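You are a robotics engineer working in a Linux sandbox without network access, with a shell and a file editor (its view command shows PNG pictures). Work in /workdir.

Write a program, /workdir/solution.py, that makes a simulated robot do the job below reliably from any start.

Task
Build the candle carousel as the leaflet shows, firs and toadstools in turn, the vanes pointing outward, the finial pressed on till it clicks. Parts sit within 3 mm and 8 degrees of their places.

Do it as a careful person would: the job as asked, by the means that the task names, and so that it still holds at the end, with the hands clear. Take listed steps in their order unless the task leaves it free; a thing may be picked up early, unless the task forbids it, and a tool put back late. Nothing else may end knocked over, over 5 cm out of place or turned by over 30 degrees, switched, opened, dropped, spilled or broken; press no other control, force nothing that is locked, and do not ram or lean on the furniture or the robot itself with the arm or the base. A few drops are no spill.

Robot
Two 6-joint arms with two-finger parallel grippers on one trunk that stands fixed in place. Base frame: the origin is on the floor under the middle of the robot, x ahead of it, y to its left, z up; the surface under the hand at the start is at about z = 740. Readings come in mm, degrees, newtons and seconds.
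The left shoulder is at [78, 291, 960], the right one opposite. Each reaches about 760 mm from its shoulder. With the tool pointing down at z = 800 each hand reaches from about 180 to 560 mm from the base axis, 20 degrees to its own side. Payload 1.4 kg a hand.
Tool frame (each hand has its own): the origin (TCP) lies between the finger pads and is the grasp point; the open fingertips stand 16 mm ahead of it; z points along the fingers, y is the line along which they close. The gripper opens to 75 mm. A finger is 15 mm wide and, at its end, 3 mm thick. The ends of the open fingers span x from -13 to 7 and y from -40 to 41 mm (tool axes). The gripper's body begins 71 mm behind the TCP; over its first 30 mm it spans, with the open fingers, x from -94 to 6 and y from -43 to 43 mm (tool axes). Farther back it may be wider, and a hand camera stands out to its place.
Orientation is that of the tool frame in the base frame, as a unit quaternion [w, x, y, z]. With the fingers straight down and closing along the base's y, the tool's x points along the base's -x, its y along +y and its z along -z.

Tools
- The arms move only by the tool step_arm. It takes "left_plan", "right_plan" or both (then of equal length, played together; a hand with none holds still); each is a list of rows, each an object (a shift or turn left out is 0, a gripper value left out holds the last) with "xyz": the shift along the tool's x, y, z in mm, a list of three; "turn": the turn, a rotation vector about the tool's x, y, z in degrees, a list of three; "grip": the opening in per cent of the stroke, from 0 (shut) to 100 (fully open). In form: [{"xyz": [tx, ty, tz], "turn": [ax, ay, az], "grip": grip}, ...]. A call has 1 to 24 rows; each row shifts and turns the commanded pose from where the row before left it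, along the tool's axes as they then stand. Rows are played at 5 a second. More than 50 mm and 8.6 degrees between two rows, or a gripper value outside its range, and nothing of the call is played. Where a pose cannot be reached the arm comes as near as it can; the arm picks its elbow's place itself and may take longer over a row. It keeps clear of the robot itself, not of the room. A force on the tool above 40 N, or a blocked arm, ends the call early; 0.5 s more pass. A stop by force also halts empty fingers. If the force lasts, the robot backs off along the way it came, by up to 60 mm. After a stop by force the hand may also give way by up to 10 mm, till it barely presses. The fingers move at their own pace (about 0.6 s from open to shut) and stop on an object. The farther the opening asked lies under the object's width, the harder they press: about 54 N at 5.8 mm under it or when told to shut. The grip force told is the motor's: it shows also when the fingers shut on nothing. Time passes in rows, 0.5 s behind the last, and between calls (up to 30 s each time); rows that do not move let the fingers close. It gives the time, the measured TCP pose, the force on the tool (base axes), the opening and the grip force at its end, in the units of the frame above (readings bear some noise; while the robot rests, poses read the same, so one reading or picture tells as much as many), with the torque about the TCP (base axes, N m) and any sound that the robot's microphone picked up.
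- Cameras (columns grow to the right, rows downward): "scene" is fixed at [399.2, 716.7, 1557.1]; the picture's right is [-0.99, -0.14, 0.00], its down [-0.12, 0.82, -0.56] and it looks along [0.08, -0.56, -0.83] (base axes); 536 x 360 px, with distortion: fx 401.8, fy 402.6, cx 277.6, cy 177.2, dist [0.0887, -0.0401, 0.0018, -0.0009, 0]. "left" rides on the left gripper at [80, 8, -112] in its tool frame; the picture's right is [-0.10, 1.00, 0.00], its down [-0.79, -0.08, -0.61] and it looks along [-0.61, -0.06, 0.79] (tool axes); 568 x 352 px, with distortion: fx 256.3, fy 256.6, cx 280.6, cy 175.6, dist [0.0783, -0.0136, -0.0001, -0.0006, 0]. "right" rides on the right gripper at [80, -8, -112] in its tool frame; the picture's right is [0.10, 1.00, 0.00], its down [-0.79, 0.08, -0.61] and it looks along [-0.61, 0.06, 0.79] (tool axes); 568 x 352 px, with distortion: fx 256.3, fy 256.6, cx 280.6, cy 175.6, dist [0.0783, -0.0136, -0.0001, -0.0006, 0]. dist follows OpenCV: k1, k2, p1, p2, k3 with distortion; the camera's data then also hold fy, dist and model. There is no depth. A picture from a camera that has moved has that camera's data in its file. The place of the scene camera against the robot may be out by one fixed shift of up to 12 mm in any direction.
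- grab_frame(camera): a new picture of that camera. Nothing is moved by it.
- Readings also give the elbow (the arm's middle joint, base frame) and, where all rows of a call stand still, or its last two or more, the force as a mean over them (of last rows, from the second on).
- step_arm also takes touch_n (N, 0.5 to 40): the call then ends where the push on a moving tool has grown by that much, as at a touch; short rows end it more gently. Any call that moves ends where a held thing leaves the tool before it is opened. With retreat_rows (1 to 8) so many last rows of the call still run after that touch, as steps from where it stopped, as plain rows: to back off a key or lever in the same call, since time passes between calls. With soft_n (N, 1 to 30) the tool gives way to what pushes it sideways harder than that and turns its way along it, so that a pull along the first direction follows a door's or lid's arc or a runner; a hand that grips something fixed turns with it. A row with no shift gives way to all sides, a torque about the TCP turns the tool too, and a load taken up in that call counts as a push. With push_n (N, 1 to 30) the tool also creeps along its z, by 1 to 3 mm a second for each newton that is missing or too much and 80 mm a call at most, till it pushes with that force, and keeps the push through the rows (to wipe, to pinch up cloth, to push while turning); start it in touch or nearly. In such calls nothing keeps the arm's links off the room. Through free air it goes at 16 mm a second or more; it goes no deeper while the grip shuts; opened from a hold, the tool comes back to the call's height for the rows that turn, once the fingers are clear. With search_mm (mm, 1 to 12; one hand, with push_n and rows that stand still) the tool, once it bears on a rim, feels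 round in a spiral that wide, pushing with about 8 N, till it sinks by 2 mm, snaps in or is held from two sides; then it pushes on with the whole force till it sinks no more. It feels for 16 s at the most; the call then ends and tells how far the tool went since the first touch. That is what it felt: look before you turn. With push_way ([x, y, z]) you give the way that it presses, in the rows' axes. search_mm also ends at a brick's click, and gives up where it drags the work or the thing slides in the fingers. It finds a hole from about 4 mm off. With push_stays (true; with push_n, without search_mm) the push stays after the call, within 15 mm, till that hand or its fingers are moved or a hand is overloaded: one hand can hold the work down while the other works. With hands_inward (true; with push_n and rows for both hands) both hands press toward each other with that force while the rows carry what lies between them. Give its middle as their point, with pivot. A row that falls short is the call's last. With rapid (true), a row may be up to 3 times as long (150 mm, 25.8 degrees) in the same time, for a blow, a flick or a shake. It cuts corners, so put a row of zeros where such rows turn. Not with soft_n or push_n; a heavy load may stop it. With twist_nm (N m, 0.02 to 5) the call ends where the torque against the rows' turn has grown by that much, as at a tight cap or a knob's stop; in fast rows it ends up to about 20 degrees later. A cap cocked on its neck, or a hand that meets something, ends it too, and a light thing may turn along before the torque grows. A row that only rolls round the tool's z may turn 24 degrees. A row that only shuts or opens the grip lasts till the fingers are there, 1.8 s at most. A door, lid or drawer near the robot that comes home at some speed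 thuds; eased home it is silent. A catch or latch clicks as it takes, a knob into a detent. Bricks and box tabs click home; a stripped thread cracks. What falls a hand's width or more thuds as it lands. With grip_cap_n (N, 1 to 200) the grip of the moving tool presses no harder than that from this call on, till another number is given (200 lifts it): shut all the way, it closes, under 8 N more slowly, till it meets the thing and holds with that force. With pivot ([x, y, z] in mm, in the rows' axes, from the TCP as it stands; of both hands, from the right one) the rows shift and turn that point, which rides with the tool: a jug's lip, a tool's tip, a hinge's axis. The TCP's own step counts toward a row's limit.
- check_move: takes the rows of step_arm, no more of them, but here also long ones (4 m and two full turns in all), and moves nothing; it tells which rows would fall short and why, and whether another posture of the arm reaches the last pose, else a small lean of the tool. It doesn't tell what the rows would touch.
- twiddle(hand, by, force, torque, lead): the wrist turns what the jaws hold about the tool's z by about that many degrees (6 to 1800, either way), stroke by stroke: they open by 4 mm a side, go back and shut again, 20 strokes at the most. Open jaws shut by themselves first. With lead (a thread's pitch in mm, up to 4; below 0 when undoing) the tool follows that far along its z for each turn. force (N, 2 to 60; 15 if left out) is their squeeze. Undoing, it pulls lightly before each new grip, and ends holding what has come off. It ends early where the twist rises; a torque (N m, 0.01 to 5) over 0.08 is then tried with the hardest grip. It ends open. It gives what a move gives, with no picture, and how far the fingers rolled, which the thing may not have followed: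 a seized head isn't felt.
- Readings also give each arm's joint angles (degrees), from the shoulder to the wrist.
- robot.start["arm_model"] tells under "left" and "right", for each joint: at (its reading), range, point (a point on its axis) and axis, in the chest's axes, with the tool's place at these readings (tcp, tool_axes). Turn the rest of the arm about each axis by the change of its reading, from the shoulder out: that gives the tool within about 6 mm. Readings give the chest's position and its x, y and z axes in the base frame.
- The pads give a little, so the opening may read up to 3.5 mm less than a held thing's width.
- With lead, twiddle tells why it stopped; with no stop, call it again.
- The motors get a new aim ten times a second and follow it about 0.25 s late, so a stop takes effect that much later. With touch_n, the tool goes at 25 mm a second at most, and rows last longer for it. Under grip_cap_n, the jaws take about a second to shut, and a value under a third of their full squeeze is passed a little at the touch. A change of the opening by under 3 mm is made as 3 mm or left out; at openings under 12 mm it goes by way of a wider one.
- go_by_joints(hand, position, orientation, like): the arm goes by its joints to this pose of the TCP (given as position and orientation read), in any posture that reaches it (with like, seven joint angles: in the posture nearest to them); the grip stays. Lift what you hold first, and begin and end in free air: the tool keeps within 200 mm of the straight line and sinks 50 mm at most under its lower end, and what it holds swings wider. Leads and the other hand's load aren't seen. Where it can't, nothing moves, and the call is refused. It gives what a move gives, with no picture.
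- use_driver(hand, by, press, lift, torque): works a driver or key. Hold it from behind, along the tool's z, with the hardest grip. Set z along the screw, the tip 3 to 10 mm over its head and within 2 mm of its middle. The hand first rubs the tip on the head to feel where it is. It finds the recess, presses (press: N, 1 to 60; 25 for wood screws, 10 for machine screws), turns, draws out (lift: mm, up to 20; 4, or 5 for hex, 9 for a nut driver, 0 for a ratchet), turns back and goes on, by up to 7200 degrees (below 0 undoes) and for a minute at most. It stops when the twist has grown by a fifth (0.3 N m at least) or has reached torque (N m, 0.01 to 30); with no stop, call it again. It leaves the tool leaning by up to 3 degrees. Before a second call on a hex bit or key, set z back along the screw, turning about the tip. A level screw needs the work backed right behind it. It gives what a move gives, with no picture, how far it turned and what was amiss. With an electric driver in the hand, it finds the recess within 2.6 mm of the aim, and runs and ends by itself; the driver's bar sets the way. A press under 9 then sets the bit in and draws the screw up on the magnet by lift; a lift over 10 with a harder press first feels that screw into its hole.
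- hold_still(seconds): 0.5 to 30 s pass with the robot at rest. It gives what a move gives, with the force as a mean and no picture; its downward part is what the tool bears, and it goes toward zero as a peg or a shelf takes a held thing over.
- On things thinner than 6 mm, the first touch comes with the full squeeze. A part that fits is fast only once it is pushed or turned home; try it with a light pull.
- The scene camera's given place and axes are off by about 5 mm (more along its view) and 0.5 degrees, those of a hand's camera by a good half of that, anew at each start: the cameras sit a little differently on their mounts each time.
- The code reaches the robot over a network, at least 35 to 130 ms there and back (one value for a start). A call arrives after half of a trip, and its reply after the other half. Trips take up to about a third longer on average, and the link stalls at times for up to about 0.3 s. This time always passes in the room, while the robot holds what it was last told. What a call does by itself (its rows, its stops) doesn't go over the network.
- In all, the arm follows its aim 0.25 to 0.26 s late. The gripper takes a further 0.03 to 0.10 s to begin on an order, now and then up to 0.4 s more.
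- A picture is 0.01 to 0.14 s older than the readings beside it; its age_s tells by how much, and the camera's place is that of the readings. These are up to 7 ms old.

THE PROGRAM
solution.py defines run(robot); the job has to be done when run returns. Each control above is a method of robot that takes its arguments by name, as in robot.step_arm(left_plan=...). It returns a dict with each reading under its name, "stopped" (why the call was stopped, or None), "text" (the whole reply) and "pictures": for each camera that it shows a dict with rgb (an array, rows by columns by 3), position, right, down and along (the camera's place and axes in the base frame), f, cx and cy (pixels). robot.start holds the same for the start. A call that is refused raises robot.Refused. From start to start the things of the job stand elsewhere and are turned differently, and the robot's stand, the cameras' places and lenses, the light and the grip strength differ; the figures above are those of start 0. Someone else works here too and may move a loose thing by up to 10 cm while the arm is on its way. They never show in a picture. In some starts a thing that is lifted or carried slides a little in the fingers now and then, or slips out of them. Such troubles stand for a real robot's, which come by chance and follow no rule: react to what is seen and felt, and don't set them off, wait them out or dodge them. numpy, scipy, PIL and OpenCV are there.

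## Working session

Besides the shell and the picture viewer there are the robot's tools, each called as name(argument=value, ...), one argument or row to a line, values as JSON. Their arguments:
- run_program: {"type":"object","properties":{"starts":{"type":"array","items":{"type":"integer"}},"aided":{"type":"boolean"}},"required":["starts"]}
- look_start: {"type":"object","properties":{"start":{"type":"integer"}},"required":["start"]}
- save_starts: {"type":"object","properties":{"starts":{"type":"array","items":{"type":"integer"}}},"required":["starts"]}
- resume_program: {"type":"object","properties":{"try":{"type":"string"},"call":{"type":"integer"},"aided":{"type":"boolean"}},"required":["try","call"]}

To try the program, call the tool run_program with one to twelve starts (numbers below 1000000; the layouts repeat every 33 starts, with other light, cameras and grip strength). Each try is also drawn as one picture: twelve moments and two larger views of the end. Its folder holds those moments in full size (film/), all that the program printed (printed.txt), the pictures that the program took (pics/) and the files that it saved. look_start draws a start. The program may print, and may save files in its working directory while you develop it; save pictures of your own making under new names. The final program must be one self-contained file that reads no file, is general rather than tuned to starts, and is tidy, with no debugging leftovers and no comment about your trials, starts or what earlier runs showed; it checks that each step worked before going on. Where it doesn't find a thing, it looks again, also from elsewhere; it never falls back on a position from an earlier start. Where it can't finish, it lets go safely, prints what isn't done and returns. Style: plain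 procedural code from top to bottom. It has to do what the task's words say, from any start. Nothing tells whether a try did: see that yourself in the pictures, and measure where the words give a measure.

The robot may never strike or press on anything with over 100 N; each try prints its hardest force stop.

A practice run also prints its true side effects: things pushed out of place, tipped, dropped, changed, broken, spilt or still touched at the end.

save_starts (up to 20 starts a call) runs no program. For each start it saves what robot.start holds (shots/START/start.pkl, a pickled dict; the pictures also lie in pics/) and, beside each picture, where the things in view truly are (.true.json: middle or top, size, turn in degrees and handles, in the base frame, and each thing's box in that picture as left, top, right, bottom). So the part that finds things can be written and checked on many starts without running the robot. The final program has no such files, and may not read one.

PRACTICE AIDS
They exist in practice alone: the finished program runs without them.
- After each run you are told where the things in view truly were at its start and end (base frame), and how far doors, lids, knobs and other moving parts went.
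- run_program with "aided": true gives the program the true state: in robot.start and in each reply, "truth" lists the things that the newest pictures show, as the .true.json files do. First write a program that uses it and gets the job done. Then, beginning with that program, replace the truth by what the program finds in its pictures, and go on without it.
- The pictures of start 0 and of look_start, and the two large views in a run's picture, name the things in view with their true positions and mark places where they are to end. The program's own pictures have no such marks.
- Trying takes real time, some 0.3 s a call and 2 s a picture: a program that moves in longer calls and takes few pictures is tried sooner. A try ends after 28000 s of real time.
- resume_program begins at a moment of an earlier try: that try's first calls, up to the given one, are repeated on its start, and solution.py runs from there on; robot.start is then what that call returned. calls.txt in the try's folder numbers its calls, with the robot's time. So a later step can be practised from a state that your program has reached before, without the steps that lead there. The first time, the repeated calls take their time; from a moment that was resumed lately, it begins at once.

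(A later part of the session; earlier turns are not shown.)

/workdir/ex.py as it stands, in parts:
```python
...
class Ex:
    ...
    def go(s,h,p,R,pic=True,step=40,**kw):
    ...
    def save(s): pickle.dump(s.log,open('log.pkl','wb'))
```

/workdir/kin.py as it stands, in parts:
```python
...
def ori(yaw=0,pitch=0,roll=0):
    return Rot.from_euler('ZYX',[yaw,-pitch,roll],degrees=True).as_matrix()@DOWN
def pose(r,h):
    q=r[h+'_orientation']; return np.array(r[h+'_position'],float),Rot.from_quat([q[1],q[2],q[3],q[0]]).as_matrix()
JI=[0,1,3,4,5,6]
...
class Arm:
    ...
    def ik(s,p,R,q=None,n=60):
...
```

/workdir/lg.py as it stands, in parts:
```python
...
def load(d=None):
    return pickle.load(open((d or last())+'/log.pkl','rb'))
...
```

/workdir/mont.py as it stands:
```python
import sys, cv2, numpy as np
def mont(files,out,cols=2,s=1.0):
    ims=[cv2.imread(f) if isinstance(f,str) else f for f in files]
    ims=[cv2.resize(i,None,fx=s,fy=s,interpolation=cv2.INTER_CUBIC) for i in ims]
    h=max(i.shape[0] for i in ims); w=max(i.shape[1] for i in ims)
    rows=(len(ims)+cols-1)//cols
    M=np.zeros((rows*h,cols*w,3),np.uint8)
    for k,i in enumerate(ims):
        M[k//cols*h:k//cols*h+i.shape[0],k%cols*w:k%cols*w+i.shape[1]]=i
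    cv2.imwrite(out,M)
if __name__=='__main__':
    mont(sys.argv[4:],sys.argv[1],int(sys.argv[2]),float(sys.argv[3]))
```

View /workdir/v/a.png

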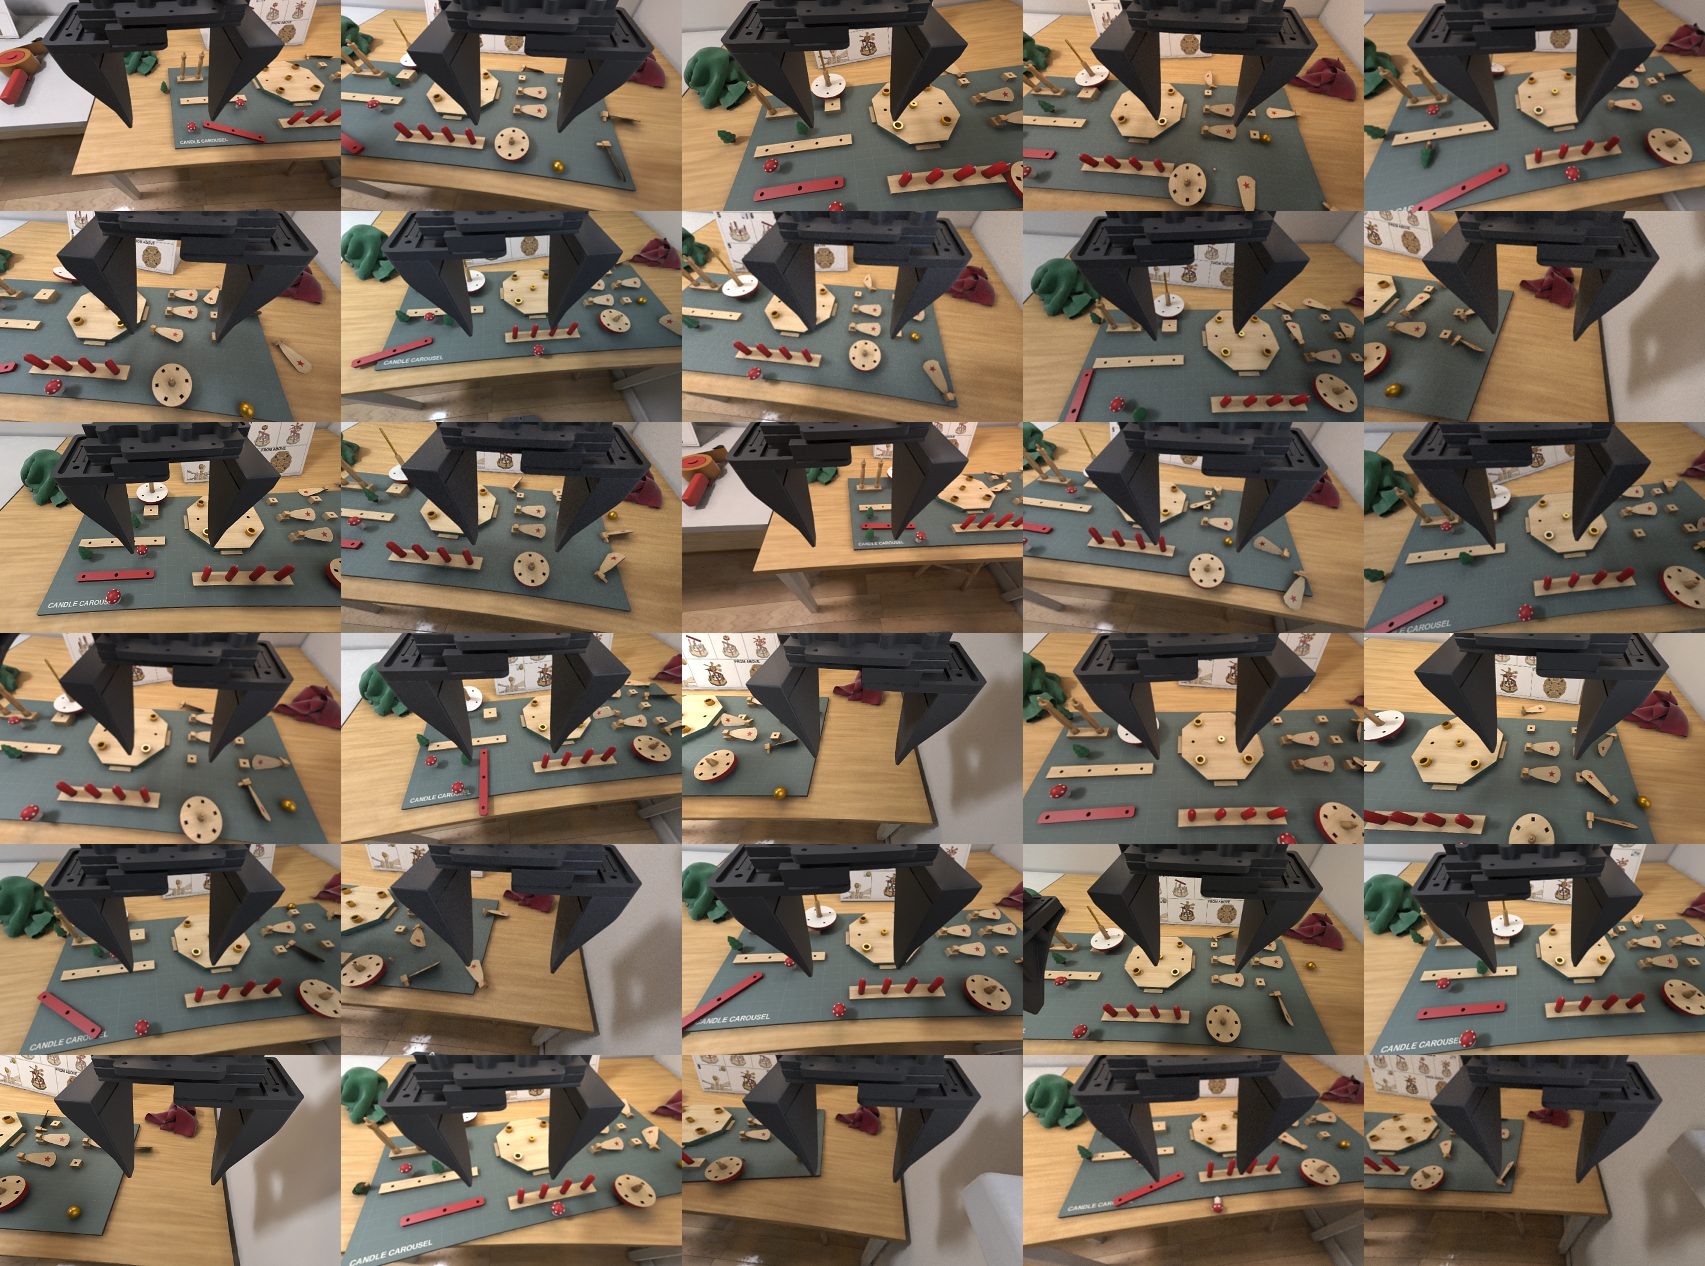

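```bash
cd /workdir; cat > vis.py <<'EOF'
import numpy as np, cv2
from types import SimpleNamespace as Bag
from scipy.spatial.transform import Rotation
from scipy.spatial import ConvexHull

def unit(v):
    v=np.asarray(v,float); return v/np.maximum(np.linalg.norm(v,axis=-1,keepdims=True),1e-12)
def rot(v): return Rotation.from_rotvec(v,degrees=True).as_matrix()
def rotvec(R): return Rotation.from_matrix(R[:3,:3]).as_rotvec(degrees=True)
def frame(p=(0,0,0),R=None):
    T=np.eye(4); T[:3,3]=p
    if R is not None: T[:3,:3]=R
    return T
def inv(T): return frame(-T[:3,:3].T@T[:3,3],T[:3,:3].T)
def apply(T,p): return np.asarray(p,float)@T[:3,:3].T+T[:3,3]

WOOD,MAT,RED,GREEN,WHITE,GOLD,DARK,TEAL,ANY=range(9)
COUNTS={'list':None,'i':0}
def count(x):
    n=max(1,int(round(x)))
    if COUNTS['list'] is None: return n
    if COUNTS['i']>=len(COUNTS['list']): COUNTS['list'].append(n)
    COUNTS['i']+=1
    return COUNTS['list'][COUNTS['i']-1]
def edge(a,b,n1,n2,m1,m2,crease,step):
    """Rows: point, tangent, normals of the left and right faces, their materials, crease flag, length."""
    a,b=np.asarray(a,float),np.asarray(b,float); L=np.linalg.norm(b-a); n=count(L/step)
    rest=np.r_[unit(b-a),n1,n2,m1,m2,crease,L/n]
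    return np.c_[a+np.outer((np.arange(n)+.5)/n,b-a),np.tile(rest,(n,1))]
def ring(r,n,z=0,phase=0):
    a=np.radians(phase)+np.arange(n)*2*np.pi/n
    return np.c_[r*np.cos(a),r*np.sin(a),np.full(n,float(z))]
def piece(edges=(),solids=()):
    return Bag(edges=np.concatenate(list(edges)+[np.zeros((0,16))]),solids=list(solids))
def lathe(profile,mats,step=1.5):
    """A turned body; the profile runs upward as (radius, height), mats gives each band's material."""
    pr=np.array([(0,profile[0][1])]+list(profile)+[(0,profile[-1][1])],float)
    mats=[mats]*(len(pr)-1) if np.isscalar(mats) else mats
    d=unit(np.diff(pr,axis=0)); nr=np.c_[d[:,1],-d[:,0]]
    E=[];S=[]
    def normals(k,n,phase): return ring(nr[k,0],n,nr[k,1],phase)
    for k in range(len(pr)-1):
        (r0,z0),(r1,z1)=pr[k],pr[k+1]
        if k>0 and r0>0:
            n=count(max(16,2*np.pi*r0/step))
            sharp=nr[k]@nr[k-1]<0.75 or mats[k]!=mats[k-1]
            E.append(np.c_[ring(r0,n,z0),ring(1,n,0,90),normals(k,n,0),normals(k-1,n,0),np.tile([mats[k],mats[k-1],sharp,2*np.pi*r0/n],(n,1))])
        if abs(z1-z0)>1e-6:
            n=40; L=np.hypot(r1-r0,z1-z0); m=count(L/step)
            for f in (np.arange(m)+.5)/m:
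                E.append(np.c_[ring(r0+f*(r1-r0),n,z0+f*(z1-z0)),ring(d[k,0],n,d[k,1]),normals(k,n,-180/n),normals(k,n,180/n),np.tile([mats[k],mats[k],0,L/m],(n,1))])
            if z1>z0: S.append(np.r_[ring(r0,12,z0),ring(r1,12,z1)])
    return piece(E,S)
def prism(outline,z0,z1,top=WOOD,side=None,step=2.):
    """An upright prism over a convex outline that runs anticlockwise."""
    side=top if side is None else side
    o=np.asarray(outline,float)[:,:2]; n=len(o); up=np.array([0,0,1.])
    lo,hi=np.c_[o,np.full(n,z0)],np.c_[o,np.full(n,z1)]
    out=np.cross(unit(np.roll(lo,-1,0)-lo),up); E=[]
    for k in range(n):
        j=(k+1)%n
        E+=[edge(hi[k],hi[j],up,out[k],top,side,1,step),edge(lo[k],lo[j],out[k],-up,side,top,1,step),
            edge(lo[k],hi[k],out[k-1],out[k],side,side,out[k-1]@out[k]<0.6,step)]
    return piece(E,[np.r_[lo,hi]])
def rect(a,b): return np.array([(-a,-b),(a,-b),(a,b),(-a,b)])/2
def mark(outline,z,inside,outside,up=1,step=1.2):
    """A flat hole or print; the outline runs anticlockwise, up tells which way the face looks."""
    o=np.c_[np.asarray(outline,float)[::up,:2],np.full(len(outline),z)]; n=np.array([0,0,up])
    return piece([edge(o[k-1],o[k],n,n,inside,outside,1,step) for k in range(len(o))])
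def hole(d,z,outside=WOOD,up=1): return mark(ring(d/2/np.cos(np.pi/16),16),z,DARK,outside,up)
def placed(p,at,R=None):
    T=frame(np.r_[at,0][:3],R); e=p.edges.copy(); e[:,:3]=apply(T,e[:,:3])
    for k in (3,6,9): e[:,k:k+3]=e[:,k:k+3]@T[:3,:3].T
    return Bag(edges=e,solids=[apply(T,s) for s in p.solids])
def shape(*pieces):
    e=np.concatenate([p.edges for p in pieces]); S=[s for p in pieces for s in p.solids]
    planes=[np.unique(ConvexHull(s,qhull_options='QJ' if np.ptp(s,axis=0).min()<1e-3 else None).equations.round(5),axis=0) for s in S]
    most=max([len(p) for p in planes]+[1])
    planes=np.array([p[np.arange(most)%len(p)] for p in planes]).reshape(len(S),most,4)
    mid=np.array([(s.min(0)+s.max(0))/2 for s in S]).reshape(-1,3)
    rad=np.array([np.linalg.norm(s-c,axis=1).max() for s,c in zip(S,mid)])
    return Bag(edges=e,solids=S,planes=planes,mid=mid,rad=rad)

def node(T,parent=None,shape=None,name=''):
    return Bag(T=np.array(T,float),parent=parent,shape=shape,name=name)
def world(n): return n.T if n.parent is None else world(n.parent)@n.T
def lineage(n): return [] if n is None else [n]+lineage(n.parent)
def cam_pose(p): return frame(p['position'],Rotation.from_matrix(np.array([p['right'],p['down'],p['along']]).T).as_matrix())
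def make_view(p,cam):
    img=p['rgb'].astype(np.float32)
    return Bag(cam=cam,f=np.array([p['f'],p.get('fy',p['f'])]),c=np.array([p['cx'],p['cy']]),dist=np.array(p.get('dist',np.zeros(5))),
               rgb=p['rgb'],img=cv2.GaussianBlur(img,(0,0),0.6),size=np.array(img.shape[1::-1]),like=None,blockers=[])
def project(v,X):
    z=np.maximum(X[...,2:],1.); xy=np.clip(X[...,:2]/z,-1.6,1.6); x,y=xy[...,0],xy[...,1]; k1,k2,p1,p2=v.dist[:4]
    r=np.minimum(x*x+y*y,2.6); g=1+k1*r+k2*r*r
    return np.stack([x*g+2*p1*x*y+p2*(r+2*x*x),y*g+p1*(r+2*y*y)+2*p2*x*y],-1)*v.f+v.c
def rays(v,uv):
    K=np.array([[v.f[0],0,v.c[0]],[0,v.f[1],v.c[1]],[0,0,1]])
    xy=cv2.undistortPoints(np.asarray(uv,float).reshape(-1,1,2),K,v.dist)[:,0]
    return unit(np.c_[xy,np.ones(len(xy))])@world(v.cam)[:3,:3].T
def on_plane(v,uv,z):
    o=world(v.cam)[:3,3]; d=rays(v,uv); return o+d*((z-o[2])/d[:,2:])
def hidden(eye,pts,sh,T,grow=0.):
    """Which of the points the shape at pose T hides from the eye."""
    Ti=inv(T); o=apply(Ti,eye); d=apply(Ti,pts)-o; L=np.linalg.norm(d,axis=1); d=d/L[:,None]
    c=sh.mid-o; t=d@c.T
    i,k=np.nonzero(((c*c).sum(1)-t*t<(sh.rad+grow)**2)&(t-sh.rad-grow<L[:,None]))
    out=np.zeros(len(pts),bool)
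    if len(i):
        P=sh.planes[k]; den=np.einsum('nfj,nj->nf',P[:,:,:3],d[i]); num=grow-(P[:,:,:3]@o+P[:,:,3])
        t=num/np.where(abs(den)<1e-9,1e-9,den)
        enter=np.where(den<0,t,0).max(1); leave=np.where(den<0,1e9,t).min(1)
        out[i[(enter<leave)&(enter<L[i]-0.2-4*max(grow,0))]]=True
    return out
def contour(v,body,scene,spacing=2.):
    """The visible edge samples of a body in a view, about so many pixels apart."""
    C=world(v.cam); T=world(body); e=body.shape.edges; M=inv(C)@T; eye=inv(M)[:3,3]
    to=unit(eye-e[:,:3]); a=(to*e[:,6:9]).sum(1); b=(to*e[:,9:12]).sum(1)
    keep=np.nonzero(((a>0)!=(b>0))|((e[:,14]>0)&(a>0.12)&(b>0.12)))[0]
    X=apply(M,e[keep,:3]); uv=project(v,X); t=project(v,X+0.2*e[keep,3:6]@M[:3,:3].T)-uv
    length=np.linalg.norm(t,axis=1)*5*e[keep,15]
    ok=(X[:,2]>15)&(uv>3).all(1)&(uv<v.size-4).all(1)
    total=np.cumsum(np.minimum(length*ok,spacing))/spacing
    ok&=np.diff(np.floor(np.r_[0,total+1e-6]))>0
    keep,uv,t=keep[ok],uv[ok],unit(t[ok]); W=apply(T,e[keep,:3]); ok=np.ones(len(keep),bool)
    for other in list(scene)+list(v.blockers):
        if ok.any():
            grow=-0.15 if other is body else getattr(other,'grow',0.3)
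            ok[ok]=~hidden(C[:3,3],W[ok],other.shape,world(other),grow)
    keep=keep[ok]
    return Bag(idx=keep,P=e[keep,:3],uv=uv[ok],nrm=np.c_[-t[ok,1],t[ok,0]],
               left=np.where(a[keep]>0,e[keep,12],ANY).astype(int),right=np.where(b[keep]>0,e[keep,13],ANY).astype(int))
def sample(img,uv): return cv2.remap(img,uv.astype(np.float32),None,cv2.INTER_LINEAR,borderMode=cv2.BORDER_REPLICATE)
def peaks(v,c,reach,most=4):
    """The likeliest edges along each sample's normal: offsets in pixels and their strengths."""
    s=np.arange(-reach-2,reach+2.01,0.5); n=len(c.uv)
    line=c.uv[:,None]+c.nrm[:,None]*s[None,:,None]; t=c.nrm[:,None,::-1]*[1,-1]
    col=(sample(v.img,line)+sample(v.img,line+t)+sample(v.img,line-t))/3
    g=col[:,2:]-col[:,:-2]; grey=g.mean(2,keepdims=True)
    g=np.sqrt(grey[...,0]**2+3*((g-grey)**2).sum(2))[:,3:-3]
    level=col[:,4:-4].mean(2)
    lo,mid,hi=g[:,:-2],g[:,1:-1],g[:,2:]
    rel=mid/(level[:,1:-1]*0.06+3)
    score=np.where((mid>=lo)&(mid>hi),rel**2/(1+rel**2),0)
    if v.like is not None:
        mid_line=line[:,5:-5]
        for mat,side in ((c.left,-1),(c.right,1)):
            at=np.clip(np.round(mid_line+side*1.8*c.nrm[:,None]).astype(int),0,v.size-1)
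            score=score*v.like[mat[:,None],at[...,1],at[...,0]]
    off=s[5:-5]+0.25*(lo-hi)/np.minimum(lo-2*mid+hi,-1e-6)
    k=np.argsort(-score,axis=1)[:,:most]; rows=np.arange(n)[:,None]
    return off[rows,k],score[rows,k]
def free(n,shift,turn,axes=None,pivot=(0,0,0),mean=None):
    """Lets a node move in a fit, with a prior of so many mm and degrees along the given world axes."""
    A=np.eye(3) if axes is None else axes
    info=np.zeros((6,6)); info[:3,:3]=A@np.diag(np.ones(3)/np.square(shift))@A.T; info[3:,3:]=A@np.diag(np.ones(3)/np.square(turn))@A.T
    return Bag(node=n,info=info,pivot=np.array(pivot,float),mean=(n.T if mean is None else mean).copy())
def nudge(n,pivot,d):
    W=world(n); c=apply(W,pivot); R=rot(d[3:]); W2=frame(c+d[:3]-R@c,R)@W
    n.T=W2 if n.parent is None else inv(world(n.parent))@W2
def fit(pairs,frees,scene,stages=(6,3,1.5,1),noise=1.5,spacing=2.):
    """Moves the free nodes until the edges of the (view, body) pairs lie on the pictures' edges."""
    slot={id(f.node):k for k,f in enumerate(frees)}; n=6*len(frees)
    for sigma in stages:
        work=[]
        for v,body in pairs:
            c=contour(v,body,scene,spacing*(1 if sigma<2.5 else 1.5))
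            if len(c.uv)<3: continue
            c.off,c.score=peaks(v,c,int(np.ceil(2*sigma+1))); c.view,c.body=v,body
            up={id(x) for x in lineage(body)}; cam={id(x) for x in lineage(v.cam)}
            c.links=[(slot[i],1 if i in up else -1) for i in up^cam if i in slot]
            work.append(c)
        for width in (sigma,sigma,sigma*.8,sigma*.65,sigma*.65):
            H=np.zeros((n,n)); g=np.zeros(n); pivots=[apply(world(f.node),f.pivot) for f in frees]
            for k,f in enumerate(frees):
                M=f.mean if f.node.parent is None else world(f.node.parent)@f.mean
                r=np.r_[apply(M,f.pivot)-pivots[k],rotvec(M[:3,:3]@world(f.node)[:3,:3].T)]
                H[6*k:6*k+6,6*k:6*k+6]+=f.info; g[6*k:6*k+6]+=f.info@r
            for c in work:
                C=world(c.view.cam); W=apply(world(c.body),c.P); X=apply(inv(C),W)
                r=c.off-((project(c.view,X)-c.uv)*c.nrm).sum(1)[:,None]
                w=c.score*np.exp(-.5*(r/width)**2); c.match=w.max(1)
                w=w/(w.sum(1,keepdims=True)+0.15); c.w=w.sum(1); c.r=(w*r).sum(1)/(c.w+1e-9)
                a=c.nrm*c.view.f/X[:,2:]; c.dir=np.c_[a,-(a*X[:,:2]).sum(1)/X[:,2]]@C[:3,:3].T
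                J=np.zeros((len(W),n))
                for k,sign in c.links: J[:,6*k:6*k+6]=sign*np.c_[c.dir,np.cross(W-pivots[k],c.dir)*np.pi/180]
                c.J=J; Jw=J*(c.w/(noise*max(1,width*.7))**2)[:,None]; H+=Jw.T@J; g+=Jw.T@c.r
            d=np.linalg.solve(H,g) if n else g
            for k in sorted(range(len(frees)),key=lambda k:-len(lineage(frees[k].node))): nudge(frees[k].node,frees[k].pivot,d[6*k:6*k+6])
    return Bag(work=work,H=H,cov=np.linalg.inv(H) if n else H)
def draw(v,bodies,scene=None,s=2,col=(0,255,255),img=None):
    im=cv2.resize(cv2.cvtColor(v.rgb,cv2.COLOR_RGB2BGR),None,fx=s,fy=s,interpolation=cv2.INTER_CUBIC) if img is None else img
    for b in bodies:
        c=contour(v,b,bodies if scene is None else scene,1.5)
        for p in np.round((c.uv+.5)*s-.5).astype(int): im[p[1],p[0]]=col
    return im
EOF
cat > solution.py <<'EOF'
import sys; sys.path.insert(0,'/workdir')
from ex import *
def run(robot):
    E=Ex(robot); go=E.go
    c=[t for t in robot.start['truth'] if t['name']=='small candle']
    B=np.array([c[0]['centre'][0]+166,max(t['centre'][1] for t in c)-75,0])
    rng=np.random.default_rng(0)
    go('right',[280,-300,960],ori(),False)
    for h,sg in(('left',1),('right',-1)):
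        go(h,[300,sg*150+B[1]/2,960],ori(),False)
        n=0
        while n<24:
            R=ori(rng.uniform(-45,45)-sg*15,rng.uniform(-10,40),rng.uniform(-15,15))
            tgt=B+[rng.uniform(-60,40),rng.uniform(-60,60),765]
            d=R@np.array([-.45,0,.89]); L=rng.uniform(170,330)
            p=tgt-d*L-R@[80,0,-112]
            cam=tgt-d*L
            if p[2]<835 or cam[2]<850 or p[1]>B[1]+90 or cam[1]>B[1]+150: continue
            if E.arm[h].ik(p,R)[1]>.5 or E.arm[h].ik(p+[10,0,10],R)[1]>.5: continue
            go(h,p,R); E.log[-1]+=(E.cmd[h],); n+=1
        go(h,[300,sg*150+B[1]/2,960],ori(),False)
        go(h,[280,sg*330,960],ori(),False)
    E.save()
EOF
```

```text
(no output)
```

run_program(
  starts=[27],
  aided=true,
)

```text
start 27: the program ran to its end; ended at 92 s after 103 calls; force stops 0; side effects: none; picture: runs/007_start27/film.png
truly, at the start (base frame, mm): spindle turntable middle [474.0, 266.0, 824.0], turned -90.0 degrees; fir figure middle [523.0, 453.0, 776.0], turned 171.0 degrees; toadstool figure middle [328.0, 385.0, 769.0], turned -105.0 degrees; fir figure middle [413.0, 379.0, 776.0], turned 93.0 degrees; toadstool figure middle [234.0, -15.0, 769.0], turned -105.0 degrees; turned pillar middle [474.0, 419.0, 810.0], turned -90.0 degrees; turned pillar middle [474.0, 363.0, 810.0], turned -90.0 degrees; top beam middle [289.0, 331.0, 753.0], turned -90.0 degrees; small candle middle [274.0, 141.0, 780.0], turned -90.0 degrees; small candle middle [274.0, 91.0, 780.0], turned -90.0 degrees; small candle middle [274.0, 41.0, 780.0], turned -90.0 degrees; small candle middle [274.0, -9.0, 780.0], turned -90.0 degrees; fan hub middle [257.0, -123.0, 773.0], turned -60.0 degrees; fan vane middle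 [374.0, -134.0, 764.0], turned -90.0 degrees; fan vane middle [440.0, -134.0, 764.0], turned -90.0 degrees; fan vane middle [599.0, -99.0, 750.0], turned -65.0 degrees
truly, at the end (base frame, mm): spindle turntable middle [474.0, 266.0, 824.0], turned -90.0 degrees; fir figure middle [523.0, 453.0, 776.0], turned 171.0 degrees; toadstool figure middle [328.0, 385.0, 769.0], turned -105.0 degrees; fir figure middle [413.0, 379.0, 776.0], turned 93.0 degrees; toadstool figure middle [234.0, -15.0, 769.0], turned -105.0 degrees; turned pillar middle [474.0, 419.0, 810.0], turned -90.0 degrees; turned pillar middle [474.0, 363.0, 810.0], turned -90.0 degrees; top beam middle [289.0, 331.0, 753.0], turned -90.0 degrees; small candle middle [274.0, 141.0, 780.0], turned -90.0 degrees; small candle middle [274.0, 91.0, 780.0], turned -90.0 degrees; small candle middle [274.0, 41.0, 780.0], turned -90.0 degrees; small candle middle [274.0, -9.0, 780.0], turned -90.0 degrees; fan hub middle [257.0, -123.0, 773.0], turned -60.0 degrees; fan vane middle [374.0, -134.0, 764.0], turned -90.0 degrees; fan vane middle [440.0, -134.0, 764.0], turned -90.0 degrees; fan vane middle [599.0, -99.0, 750.0], turned -65.0 degrees
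.9] None 53.0 []
right [447.79426608  45.45228464 836.16170097] err [0.8 1.4 5.3] [ 0.4 -0.8  0.4] [-5.5, -3.9, -0.7] None 54.8 []
right [377.23508021  29.3199237  857.74505814] err [ 2.2 -1.  -6.3] [-0.4  0.  -0.5] [3.0, 2.3, -0.1] None 56.6 []
right [346.10475516  30.72017314 857.9399289 ] err [ 0.1  0.4 -3.4] [-0.3  0.4 -0.1] [2.3, 3.1, -0.4] None 58.5 []
right [372.17742692 114.36662595 863.49264946] err [ 0.7 -0.2  4.8] [ 0.6 -0.2  0.2] [-3.4, -5.0, 0.0] None 60.7 []
right [366.08914621  47.92943989 878.55149978] err [-1.2  1.1  3.9] [ 0.5 -0.5  0.1] [-4.5, -4.6, -1.3] None 62.6 []
right [348.20483999  30.03588842 855.43885363] err [-0.8  0.1 -4.3] [-0.4  0.8 -0.2] [1.1, 2.5, 0.7] None 64.2 []
right [301.69321475 124.79524838 868.04936827] err [ 1.5 -0.3  3.3] [ 0.4 -0.4  0.2] [-2.1, -5.5, -1.7] None 65.8 []
right [344.55983362  12.81012273 845.94682193] err [-1.4  1.3 -3.4] [-0.4  0.2 -0.1] [0.8, 2.8, 0.1] None 67.7 []
right [329.1940542   76.76378727 878.66461039] err [-0.1  0.7  3.6] [ 0.6 -0.   0.1] [0.2, 1.3, -0.5] None 69.5 []
right [411.50688771  30.92963523 843.2227216 ] err [0.2 1.4 4.5] [ 0.5 -0.8 -0.2] [-4.2, -3.8, -0.8] None 70.8 []
right [302.34765866  22.68114433 909.12391465] err [ 0.8  0.4 -2.8] [-0.1  0.9 -0. ] [0.4, 1.2, 0.1] None 72.2 []
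right [359.64178921 -35.69526257 911.03667426] err [-0.1  0.4  2.4] [ 0.3 -0.5 -0.3] [-3.1, -2.4, -0.3] None 73.6 []
right [308.2915479   26.26481704 853.07423753] err [0.6 2.8 4.4] [ 1.  -0.3  0.4] [1.7, 2.1, 0.9] None 75.1 []
right [403.47655859  61.75532873 840.39148862] err [-1.6  1.9  4.3] [ 0.3 -0.7  0.7] [-2.6, -3.2, -0.3] None 76.3 []
right [380.03347098  42.19774511 837.37124707] err [-1.   2.1  3.8] [ 0.3 -0.6  0. ] [-3.9, -5.3, 0.1] None 77.6 []
right [394.00490605  35.5784961  887.40579793] err [-2.3  0.8 -8.7] [-0.8  0.5 -0. ] [-0.6, -0.6, -2.0] None 79.6 []
right [381.06526598 107.39135264 863.38308365] err [-0.3 -1.  -6.9] [-0.7  0.7  0.3] [2.4, 2.7, 0.5] None 82.2 []
right [390.06056119  85.21735932 835.46606299] err [1.5 1.2 6.7] [ 0.4 -0.8 -0.4] [-3.9, -5.0, 0.0] None 84.5 []
right [363.06291409 122.11237614 857.82630492] err [0.6 0.7 4.3] [0.5 0.3 0.4] [-3.0, -4.1, -1.5] None 86.9 []
right [323.17203946  40.67026066 862.87487368] err [-0.1  2.5 -2.8] [-0.4 -0.1 -0. ] [0.3, 2.8, 0.5] None 88.2 []
right [ 300. -117.  960.] err [-1.5  0.3 -5.1] [-0.8  0.5 -0.1] [-1.6, -0.5, 0.1] None 89.8 []
right [ 280. -330.  960.] err [ 0.6 -0.6 -0.9] [-0.6  0.2 -0.1] [1.0, 0.9, 0.6] None 91.6 []
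```

```bash
cd /workdir; python3 - <<'EOF'
import pickle,numpy as np,cv2
from mont import mont
for h in('left','right'):
    I=np.array([pickle.load(open(f'shots/{s}/start.pkl','rb'))['pictures'][h]['rgb'] for s in range(33)]).astype(np.float32)
    m=np.median(I,0); sd=I.mean(3).std(0)
    x=np.clip((m/255)**.55*255,0,255).astype(np.uint8)[:,:,::-1]
    cv2.imwrite(f'v/med_{h}.png',x)
    if h=='left':
        cs=[np.clip(I[s,120:170,195:245]*1.6,0,255).astype(np.uint8)[:,:,::-1] for s in range(8)]
        mont(cs,'v/b.png',8,4)
a=cv2.resize(cv2.imread('v/med_left.png')[110:,80:520],None,fx=3.6,fy=3.6,interpolation=cv2.INTER_CUBIC)
b=cv2.imread('v/b.png')[:,:a.shape[1]]
cv2.imwrite('v/a.png',np.vstack([a,b]))
EOF
```

```text
(no output)
```

View /workdir/v/a.png

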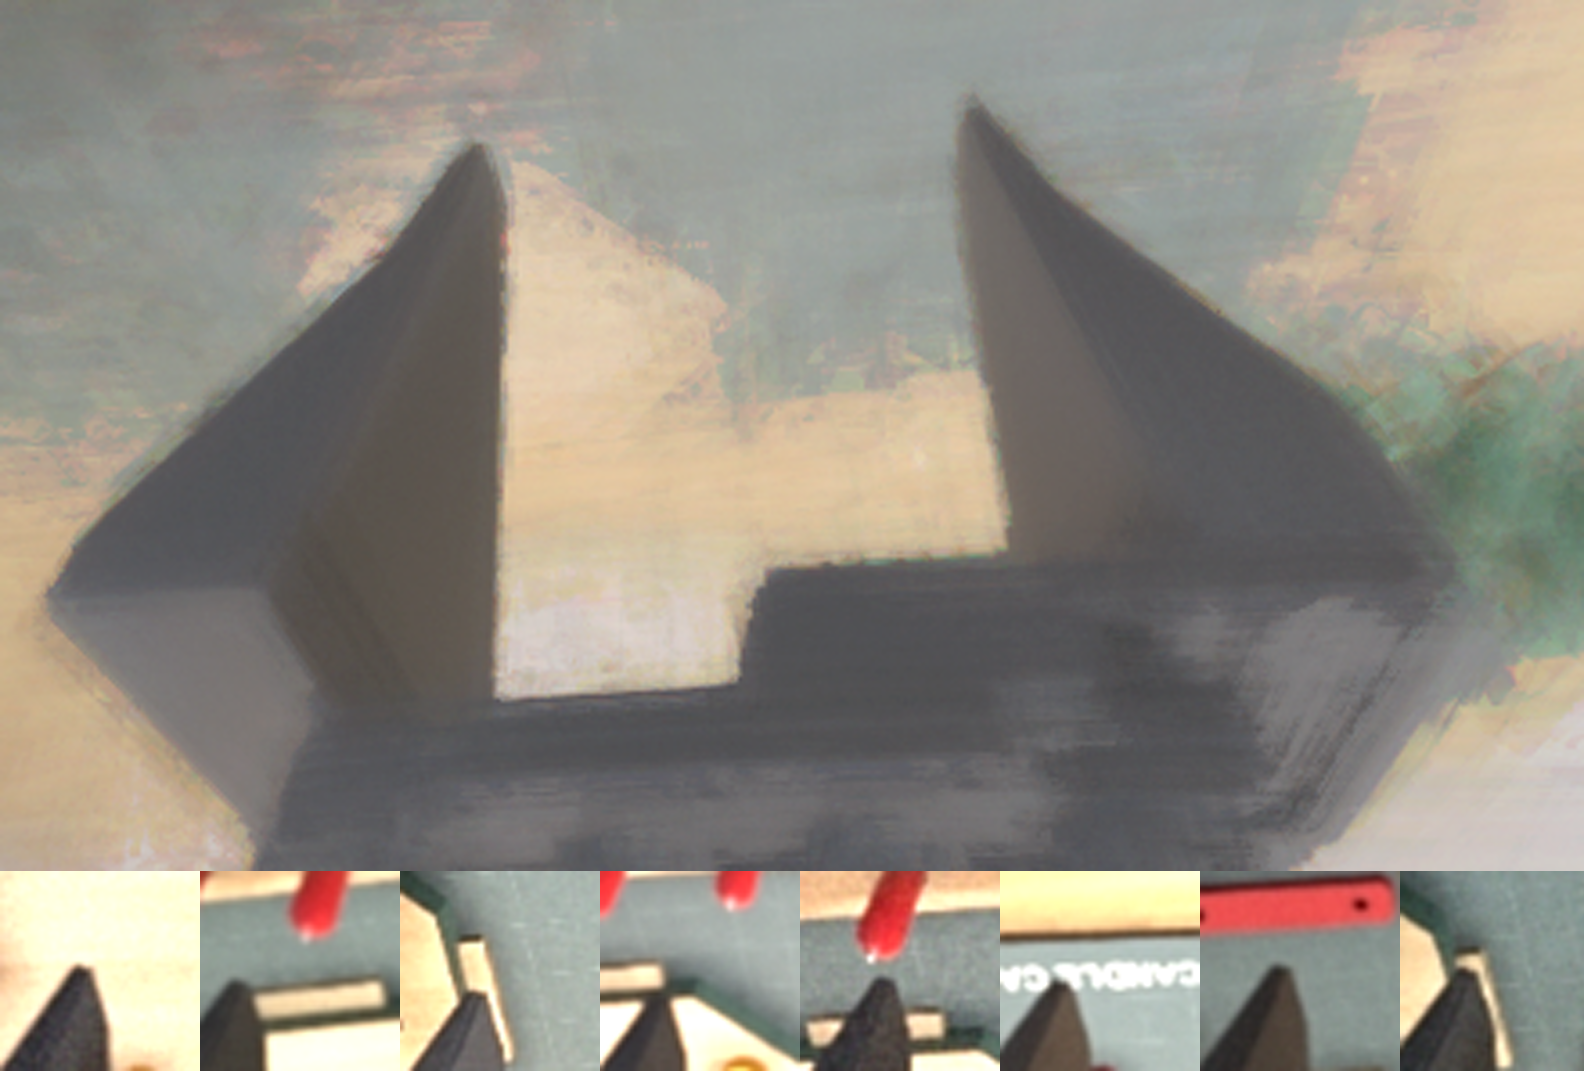

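```bash
cd /workdir; cat > mk.py <<'EOF'
from vis import *
import json,os
G=dict(oct=97.,oz=765.,cupr=75.,cupo=11.,cupi=7.5,cupz=775.,bo=7.,bi=3.,bz=775.,ph=68.,phd=7.,
 mx0=-212.,mx1=113.,my0=-392.,my1=400.,fx=-66.,fy=265.,fl=208.,fw=24.,fz=759.,fhd=6.5,
 tw=42.,tz=765.,thd=6.5,cl=208.,cw=28.,cz=759.,pl=96.,pw=26.,pz=760.,vy=-168.,vy2=-286.,vw=18.,vz=759.,vh=6.,kl=50.,kw=8.,kz=757.,kd=102.)
if os.path.exists('/workdir/geo.json'): G.update(json.load(open('/workdir/geo.json')))
def kit(g=G):
    g=Bag(**g); P=[]
    P.append(placed(prism(rect(g.mx1-g.mx0,g.my1-g.my0),740,749,MAT,step=6),((g.mx0+g.mx1)/2,(g.my0+g.my1)/2)))
    P.append(prism(ring(g.oct/np.cos(np.pi/8),8,0,22.5),749,g.oz,WOOD,TEAL))
    for p in ring(g.cupr,4,0,45): P+=[placed(lathe([(g.cupo,g.oz),(g.cupo,g.cupz)],GOLD),p),placed(hole(2*g.cupi,g.cupz,GOLD),p)]
    P+=[lathe([(g.bo,g.oz),(g.bo,g.bz)],GOLD),hole(2*g.bi,g.bz,GOLD)]
    for s in(-1,1): P.append(placed(hole(g.phd,g.oz),(0,s*g.ph)))
    P.append(placed(prism(rect(g.fw,g.fl),749,g.fz),(g.fx,g.fy)))
    for y in(-81,-27,27,81): P.append(placed(hole(g.fhd,g.fz),(g.fx,g.fy+y)))
    P+=[placed(prism(rect(g.tw,g.tw),749,g.tz),(34,200)),placed(hole(g.thd,g.tz),(34,200))]
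    P.append(placed(prism(rect(g.cw,g.cl),749,g.cz),(-166,0)))
    P.append(placed(prism(rect(g.pw,g.pl),749,g.pz),(34,325)))
    for x in(-66,0,66):
        for y in(g.vy,g.vy2): P+=[placed(prism(rect(g.vw,g.vw),749,g.vz),(x,y)),placed(mark(rect(g.vh,g.vh),g.vz,DARK,WOOD),(x,y))]
    for a in(0,90,180,270): P.append(placed(placed(prism(rect(g.kw,g.kl),749,g.kz),(g.kd,0)),(0,0),rot([0,0,a])))
    return shape(*P)
def grip_rough():
    P=[]
    for s in(-1,1):
        P.append(piece(solids=[np.array([(8,s*36,18),(-14,s*36,18),(8,s*42,18),(8,s*36,-75),(8,s*78,-60),(8,s*78,-75),(-90,s*36,-75),(-90,s*70,-75)],float)]))
    P.append(prism(rect(102,150)+[-43,0],-130,-66))
    P.append(prism(rect(40,100)+[-12,25],-130,-55))
    return shape(*P)
def coarse(v,body,scene,reach=30):
    c=contour(v,body,scene,3)
    g=v.img; gx=cv2.Sobel(g,cv2.CV_32F,1,0)/8; gy=cv2.Sobel(g,cv2.CV_32F,0,1)/8
    ang=np.round(np.arctan2(c.nrm[:,1],c.nrm[:,0])/np.pi*8).astype(int)%8
    M=[]
    for k in range(8):
        m=np.linalg.norm(gx*np.cos(k*np.pi/8)+gy*np.sin(k*np.pi/8),axis=2)-.7*np.linalg.norm(gy*np.cos(k*np.pi/8)-gx*np.sin(k*np.pi/8),axis=2)
        m=np.maximum(m,0); M.append(cv2.GaussianBlur(m*m/(m*m+100),(0,0),2))
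    M=np.array(M); X=apply(inv(world(v.cam))@world(body),c.P); best=(-1,)
    for rz in np.arange(-6,6.1,1.5):
      for rx in np.arange(-7,7.1,.6):
        Rs=rot([[rx,ry,rz] for ry in np.arange(-7,7.1,.6)])
        uv=np.round(project(v,np.einsum('kij,nj->kni',Rs,X))).astype(int); ok=(uv>=0).all(2)&(uv<v.size).all(2); uv=np.clip(uv,0,v.size-1)
        s=(M[ang,uv[...,1],uv[...,0]]*ok).mean(1); k=s.argmax()
        if s[k]>best[0]: best=(s[k],Rs[k])
    v.cam.T=v.cam.T@frame((0,0,0),best[1].T); return best[0]
EOF
cat > t1.py <<'EOF'
from mk import *; from lg import *; import kin,time
np.set_printoptions(precision=2,suppress=True,linewidth=150)
L=load('runs/007_start27'); K=node(frame((440,66,0)),shape=kit()); gr=grip_rough()
V=[]
for l in L:
    h=l[0]; p=l[2]['pictures'][h]; v=make_view(p,node(cam_pose(p))); v.read=v.cam.T.copy(); v.h=h
    tool=frame(*kin.pose(l[1],h)); b=node(inv(v.read)@tool,v.cam,gr); b.grow=2; v.blockers=[b]
    t=time.time(); s=coarse(v,K,[K]); t1=time.time()
    r=fit([(v,K)],[free(v.cam,15,3)],[K],stages=(8,5,3,2,1.5))
    v.q=r.work[0].match.mean(); V.append(v)
    if len(V)%6==0: print(h,round(s,2),round(v.q,2),v.cam.T[:3,3]-v.read[:3,3],rotvec(v.cam.T[:3,:3]@v.read[:3,:3].T),round(t1-t,2),round(time.time()-t1,2))
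pickle.dump([v.cam.T for v in V],open('cams27.pkl','wb'))
mont([draw(V[i],[K],s=1.5)[::-1,::-1] for i in(0,5,11,30)],'v/a.png',2,1)
EOF
python3 t1.py
```

```text
left 0.34 0.45 [15.77  8.18  8.97] [0.42 6.69 3.21] 0.56 0.04
left 0.39 0.56 [11.5  10.48  7.73] [-0.9   5.96  2.93] 0.68 0.05
left 0.31 0.54 [10.53 13.39  4.52] [1.08 4.9  3.28] 0.83 0.06
left 0.32 0.52 [ 9.56 11.24  6.98] [-0.58  5.7   2.92] 0.77 0.06
right 0.32 0.47 [ 7.77 -2.52 -0.48] [-1.55  1.72 -1.5 ] 0.65 0.05
right 0.35 0.54 [ 2.48 -4.37 -3.86] [-0.65  1.01 -1.31] 0.69 0.05
right 0.28 0.39 [ 4.26  1.5  -4.87] [-1.05  0.44 -1.74] 0.66 0.05
right 0.28 0.43 [ 3.76 -4.16 -7.55] [-0.31 -0.19 -1.17] 0.79 0.06
```

View /workdir/v/a.png

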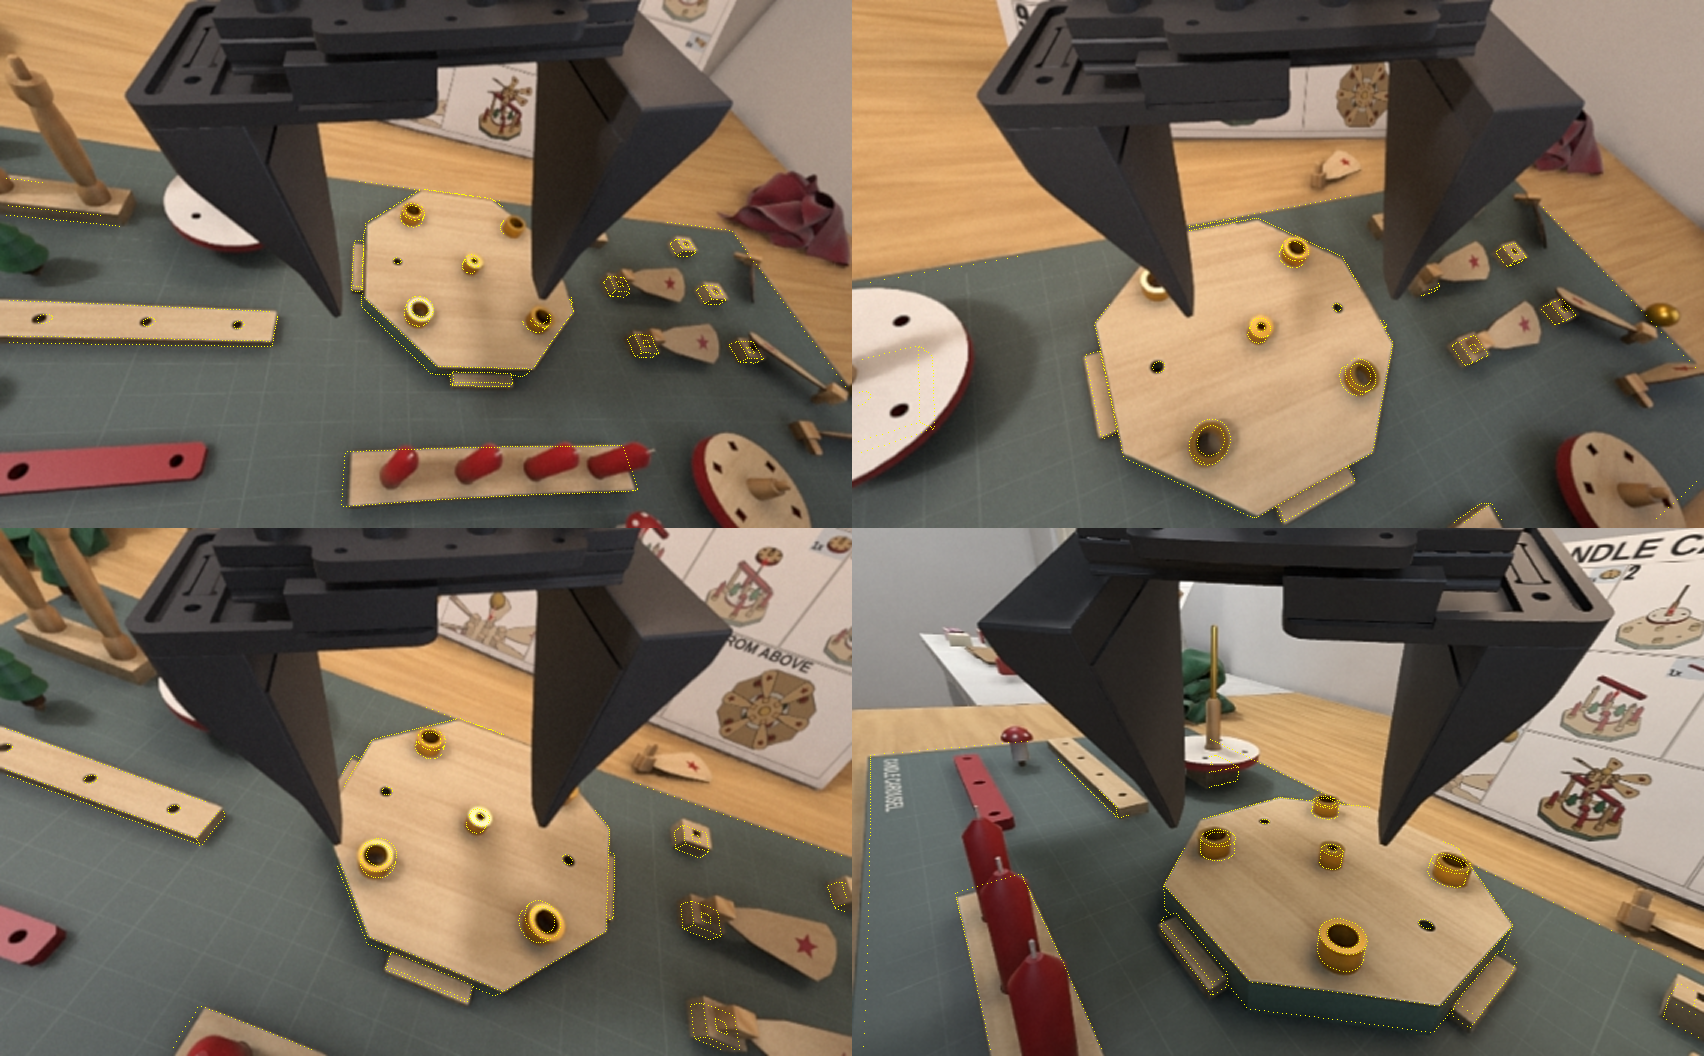

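```bash
cd /workdir; cat > ba.py <<'EOF'
from vis import *
import vis,json
def adjust(pairs,frees,scene,builders,G,names,stages=(3,2,1.5,1,1),prior=3.,reset=True):
    """builders: list of (fn, [nodes]); refines G[names] together with the free nodes."""
    for sg in stages:
        D={}
        for fn,nodes in builders:
            vis.COUNTS.update(list=[],i=0); s0=fn(G); d={}
            for n in names:
                g=dict(G); g[n]+=.01; vis.COUNTS['i']=0
                dd=(fn(g).edges[:,:3]-s0.edges[:,:3])/.01
                if abs(dd).max()>1e-6: d[n]=dd
            vis.COUNTS['list']=None
            for nd in nodes: nd.shape=s0; D[id(nd)]=d
        for it in range(1):
            r=fit(pairs,frees,scene,stages=(sg,),spacing=1.5)
            n=6*len(frees); m=len(names); H=np.zeros((n+m,n+m)); g=np.zeros(n+m); H[:n,:n]=r.H
            for c in r.work:
                Js=np.zeros((len(c.r),m)); R=world(c.body)[:3,:3]
                for k,nm in enumerate(names):
                    if nm in D.get(id(c.body),{}): Js[:,k]=(D[id(c.body)][nm][c.idx]@R.T*c.dir).sum(1)
                w=(c.w/(1.5*max(1,sg*.65*.7))**2)[:,None]
                H[n:,n:]+=(Js*w).T@Js; H[:n,n:]+=(c.J*w).T@Js; g[n:]+=(Js*w).T@c.r
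            H[n:,:n]=H[:n,n:].T; H[n:,n:]+=np.eye(m)/prior**2
            d=np.linalg.solve(H,g)
            for k,nm in enumerate(names): G[nm]=float(G[nm]+d[n+k])
            for k in sorted(range(len(frees)),key=lambda k:-len(lineage(frees[k].node))): nudge(frees[k].node,frees[k].pivot,d[6*k:6*k+6])
    for fn,nodes in builders:
        s=fn(G)
        for nd in nodes: nd.shape=s
    sd=np.sqrt(np.diag(np.linalg.inv(H))[n:])
    print(' '.join(f'{nm}={G[nm]:.2f}'+(f'(±{s:.1f})' if s>.15 else '') for nm,s in zip(names,sd)))
    print('match',np.mean(np.concatenate([c.match for c in r.work])).round(3),'rms',np.sqrt(sum((c.w*c.r**2).sum() for c in r.work)/sum(c.w.sum() for c in r.work)).round(3))
    return r
EOF
cat > t2.py <<'EOF'
from mk import *; from lg import *; from ba import *; import kin,time
np.set_printoptions(precision=2,suppress=True,linewidth=150)
L=load('runs/007_start27'); K=node(frame((440,66,0)),shape=kit()); gr=grip_rough()
V=[]; C=pickle.load(open('cams27.pkl','rb'))
for l,c in zip(L,C):
    h=l[0]; p=l[2]['pictures'][h]; v=make_view(p,node(c)); v.read=cam_pose(p); v.h=h
    tool=frame(*kin.pose(l[1],h)); b=node(inv(v.read)@tool,v.cam,gr); b.grow=2; v.blockers=[b]; V.append(v)
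for k in range(2):
  r=adjust([(v,K) for v in V],[free(v.cam,30,5) for v in V],[K],[(kit,[K])],G,list(G),stages=(4,3,2,2,1.5,1,1) if k==0 else (2,1.5,1,1))
json.dump(G,open('geo.json','w'))
pickle.dump([v.cam.T for v in V],open('cams27b.pkl','wb'))
print([round(c.match.mean(),2) for c in r.work])
mont([draw(V[i],[K],s=1.5)[::-1,::-1] for i in(0,30)],'v/a.png',2,1)
EOF
time python3 t2.py
```

```text
oct=96.75 oz=765.67 cupr=77.31 cupo=10.52 cupi=7.04 cupz=777.85 bo=7.97 bi=2.73 bz=777.62 ph=69.17 phd=7.68 mx0=-216.59 mx1=114.52 my0=-402.31(±0.5) my1=402.61(±0.4) fx=-64.64 fy=267.88 fl=212.10(±0.3) fw=24.65 fz=758.58 fhd=6.11 tw=39.35 tz=764.99 thd=6.67(±0.7) cl=202.87(±0.2) cw=28.44 cz=758.70 pl=88.37(±0.3) pw=24.62(±0.2) pz=763.70 vy=-166.33 vy2=-287.07 vw=19.88 vz=763.40 vh=7.47 kl=50.54 kw=9.69 kz=754.20 kd=102.37
match 0.621 rms 0.427
oct=96.75 oz=765.69 cupr=77.31 cupo=10.52 cupi=7.04 cupz=777.87 bo=7.97 bi=2.72 bz=777.64 ph=69.17 phd=7.68 mx0=-216.60 mx1=114.59 my0=-402.03(±0.5) my1=402.75(±0.4) fx=-64.65 fy=267.91 fl=212.13(±0.3) fw=24.64 fz=758.61 fhd=6.11 tw=38.40(±0.2) tz=764.65 thd=8.32(±0.7) cl=202.83(±0.2) cw=28.43 cz=758.72 pl=88.09(±0.3) pw=24.52(±0.2) pz=763.72 vy=-166.25 vy2=-286.96 vw=19.85 vz=763.42 vh=8.38 kl=50.55 kw=9.70 kz=754.22 kd=102.37
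match 0.621 rms 0.424
[np.float64(0.64), np.float64(0.62), np.float64(0.54), np.float64(0.51), np.float64(0.55), np.float64(0.6), np.float64(0.58), np.float64(0.65), np.float64(0.63), np.float64(0.64), np.float64(0.6), np.float64(0.64), np.float64(0.67), np.float64(0.64), np.float64(0.54), np.float64(0.69), np.float64(0.59), np.float64(0.66), np.float64(0.64), np.float64(0.61), np.float64(0.62), np.float64(0.34), np.float64(0.68), np.float64(0.64), np.float64(0.62), np.float64(0.62), np.float64(0.57), np.float64(0.59), np.float64(0.59), np.float64(0.56), np.float64(0.7), np.float64(0.61), np.float64(0.68), np.float64(0.72), np.float64(0.63), np.float64(0.64), np.float64(0.65), np.float64(0.57), np.float64(0.7), np.float64(0.65), np.float64(0.64), np.float64(0.57), np.float64(0.61), np.float64(0.7), np.float64(0.61), np.float64(0.73), np.float64(0.59), np.float64(0.64)]
real	0m27.767s
user	0m38.939s
sys	0m0.734s
```

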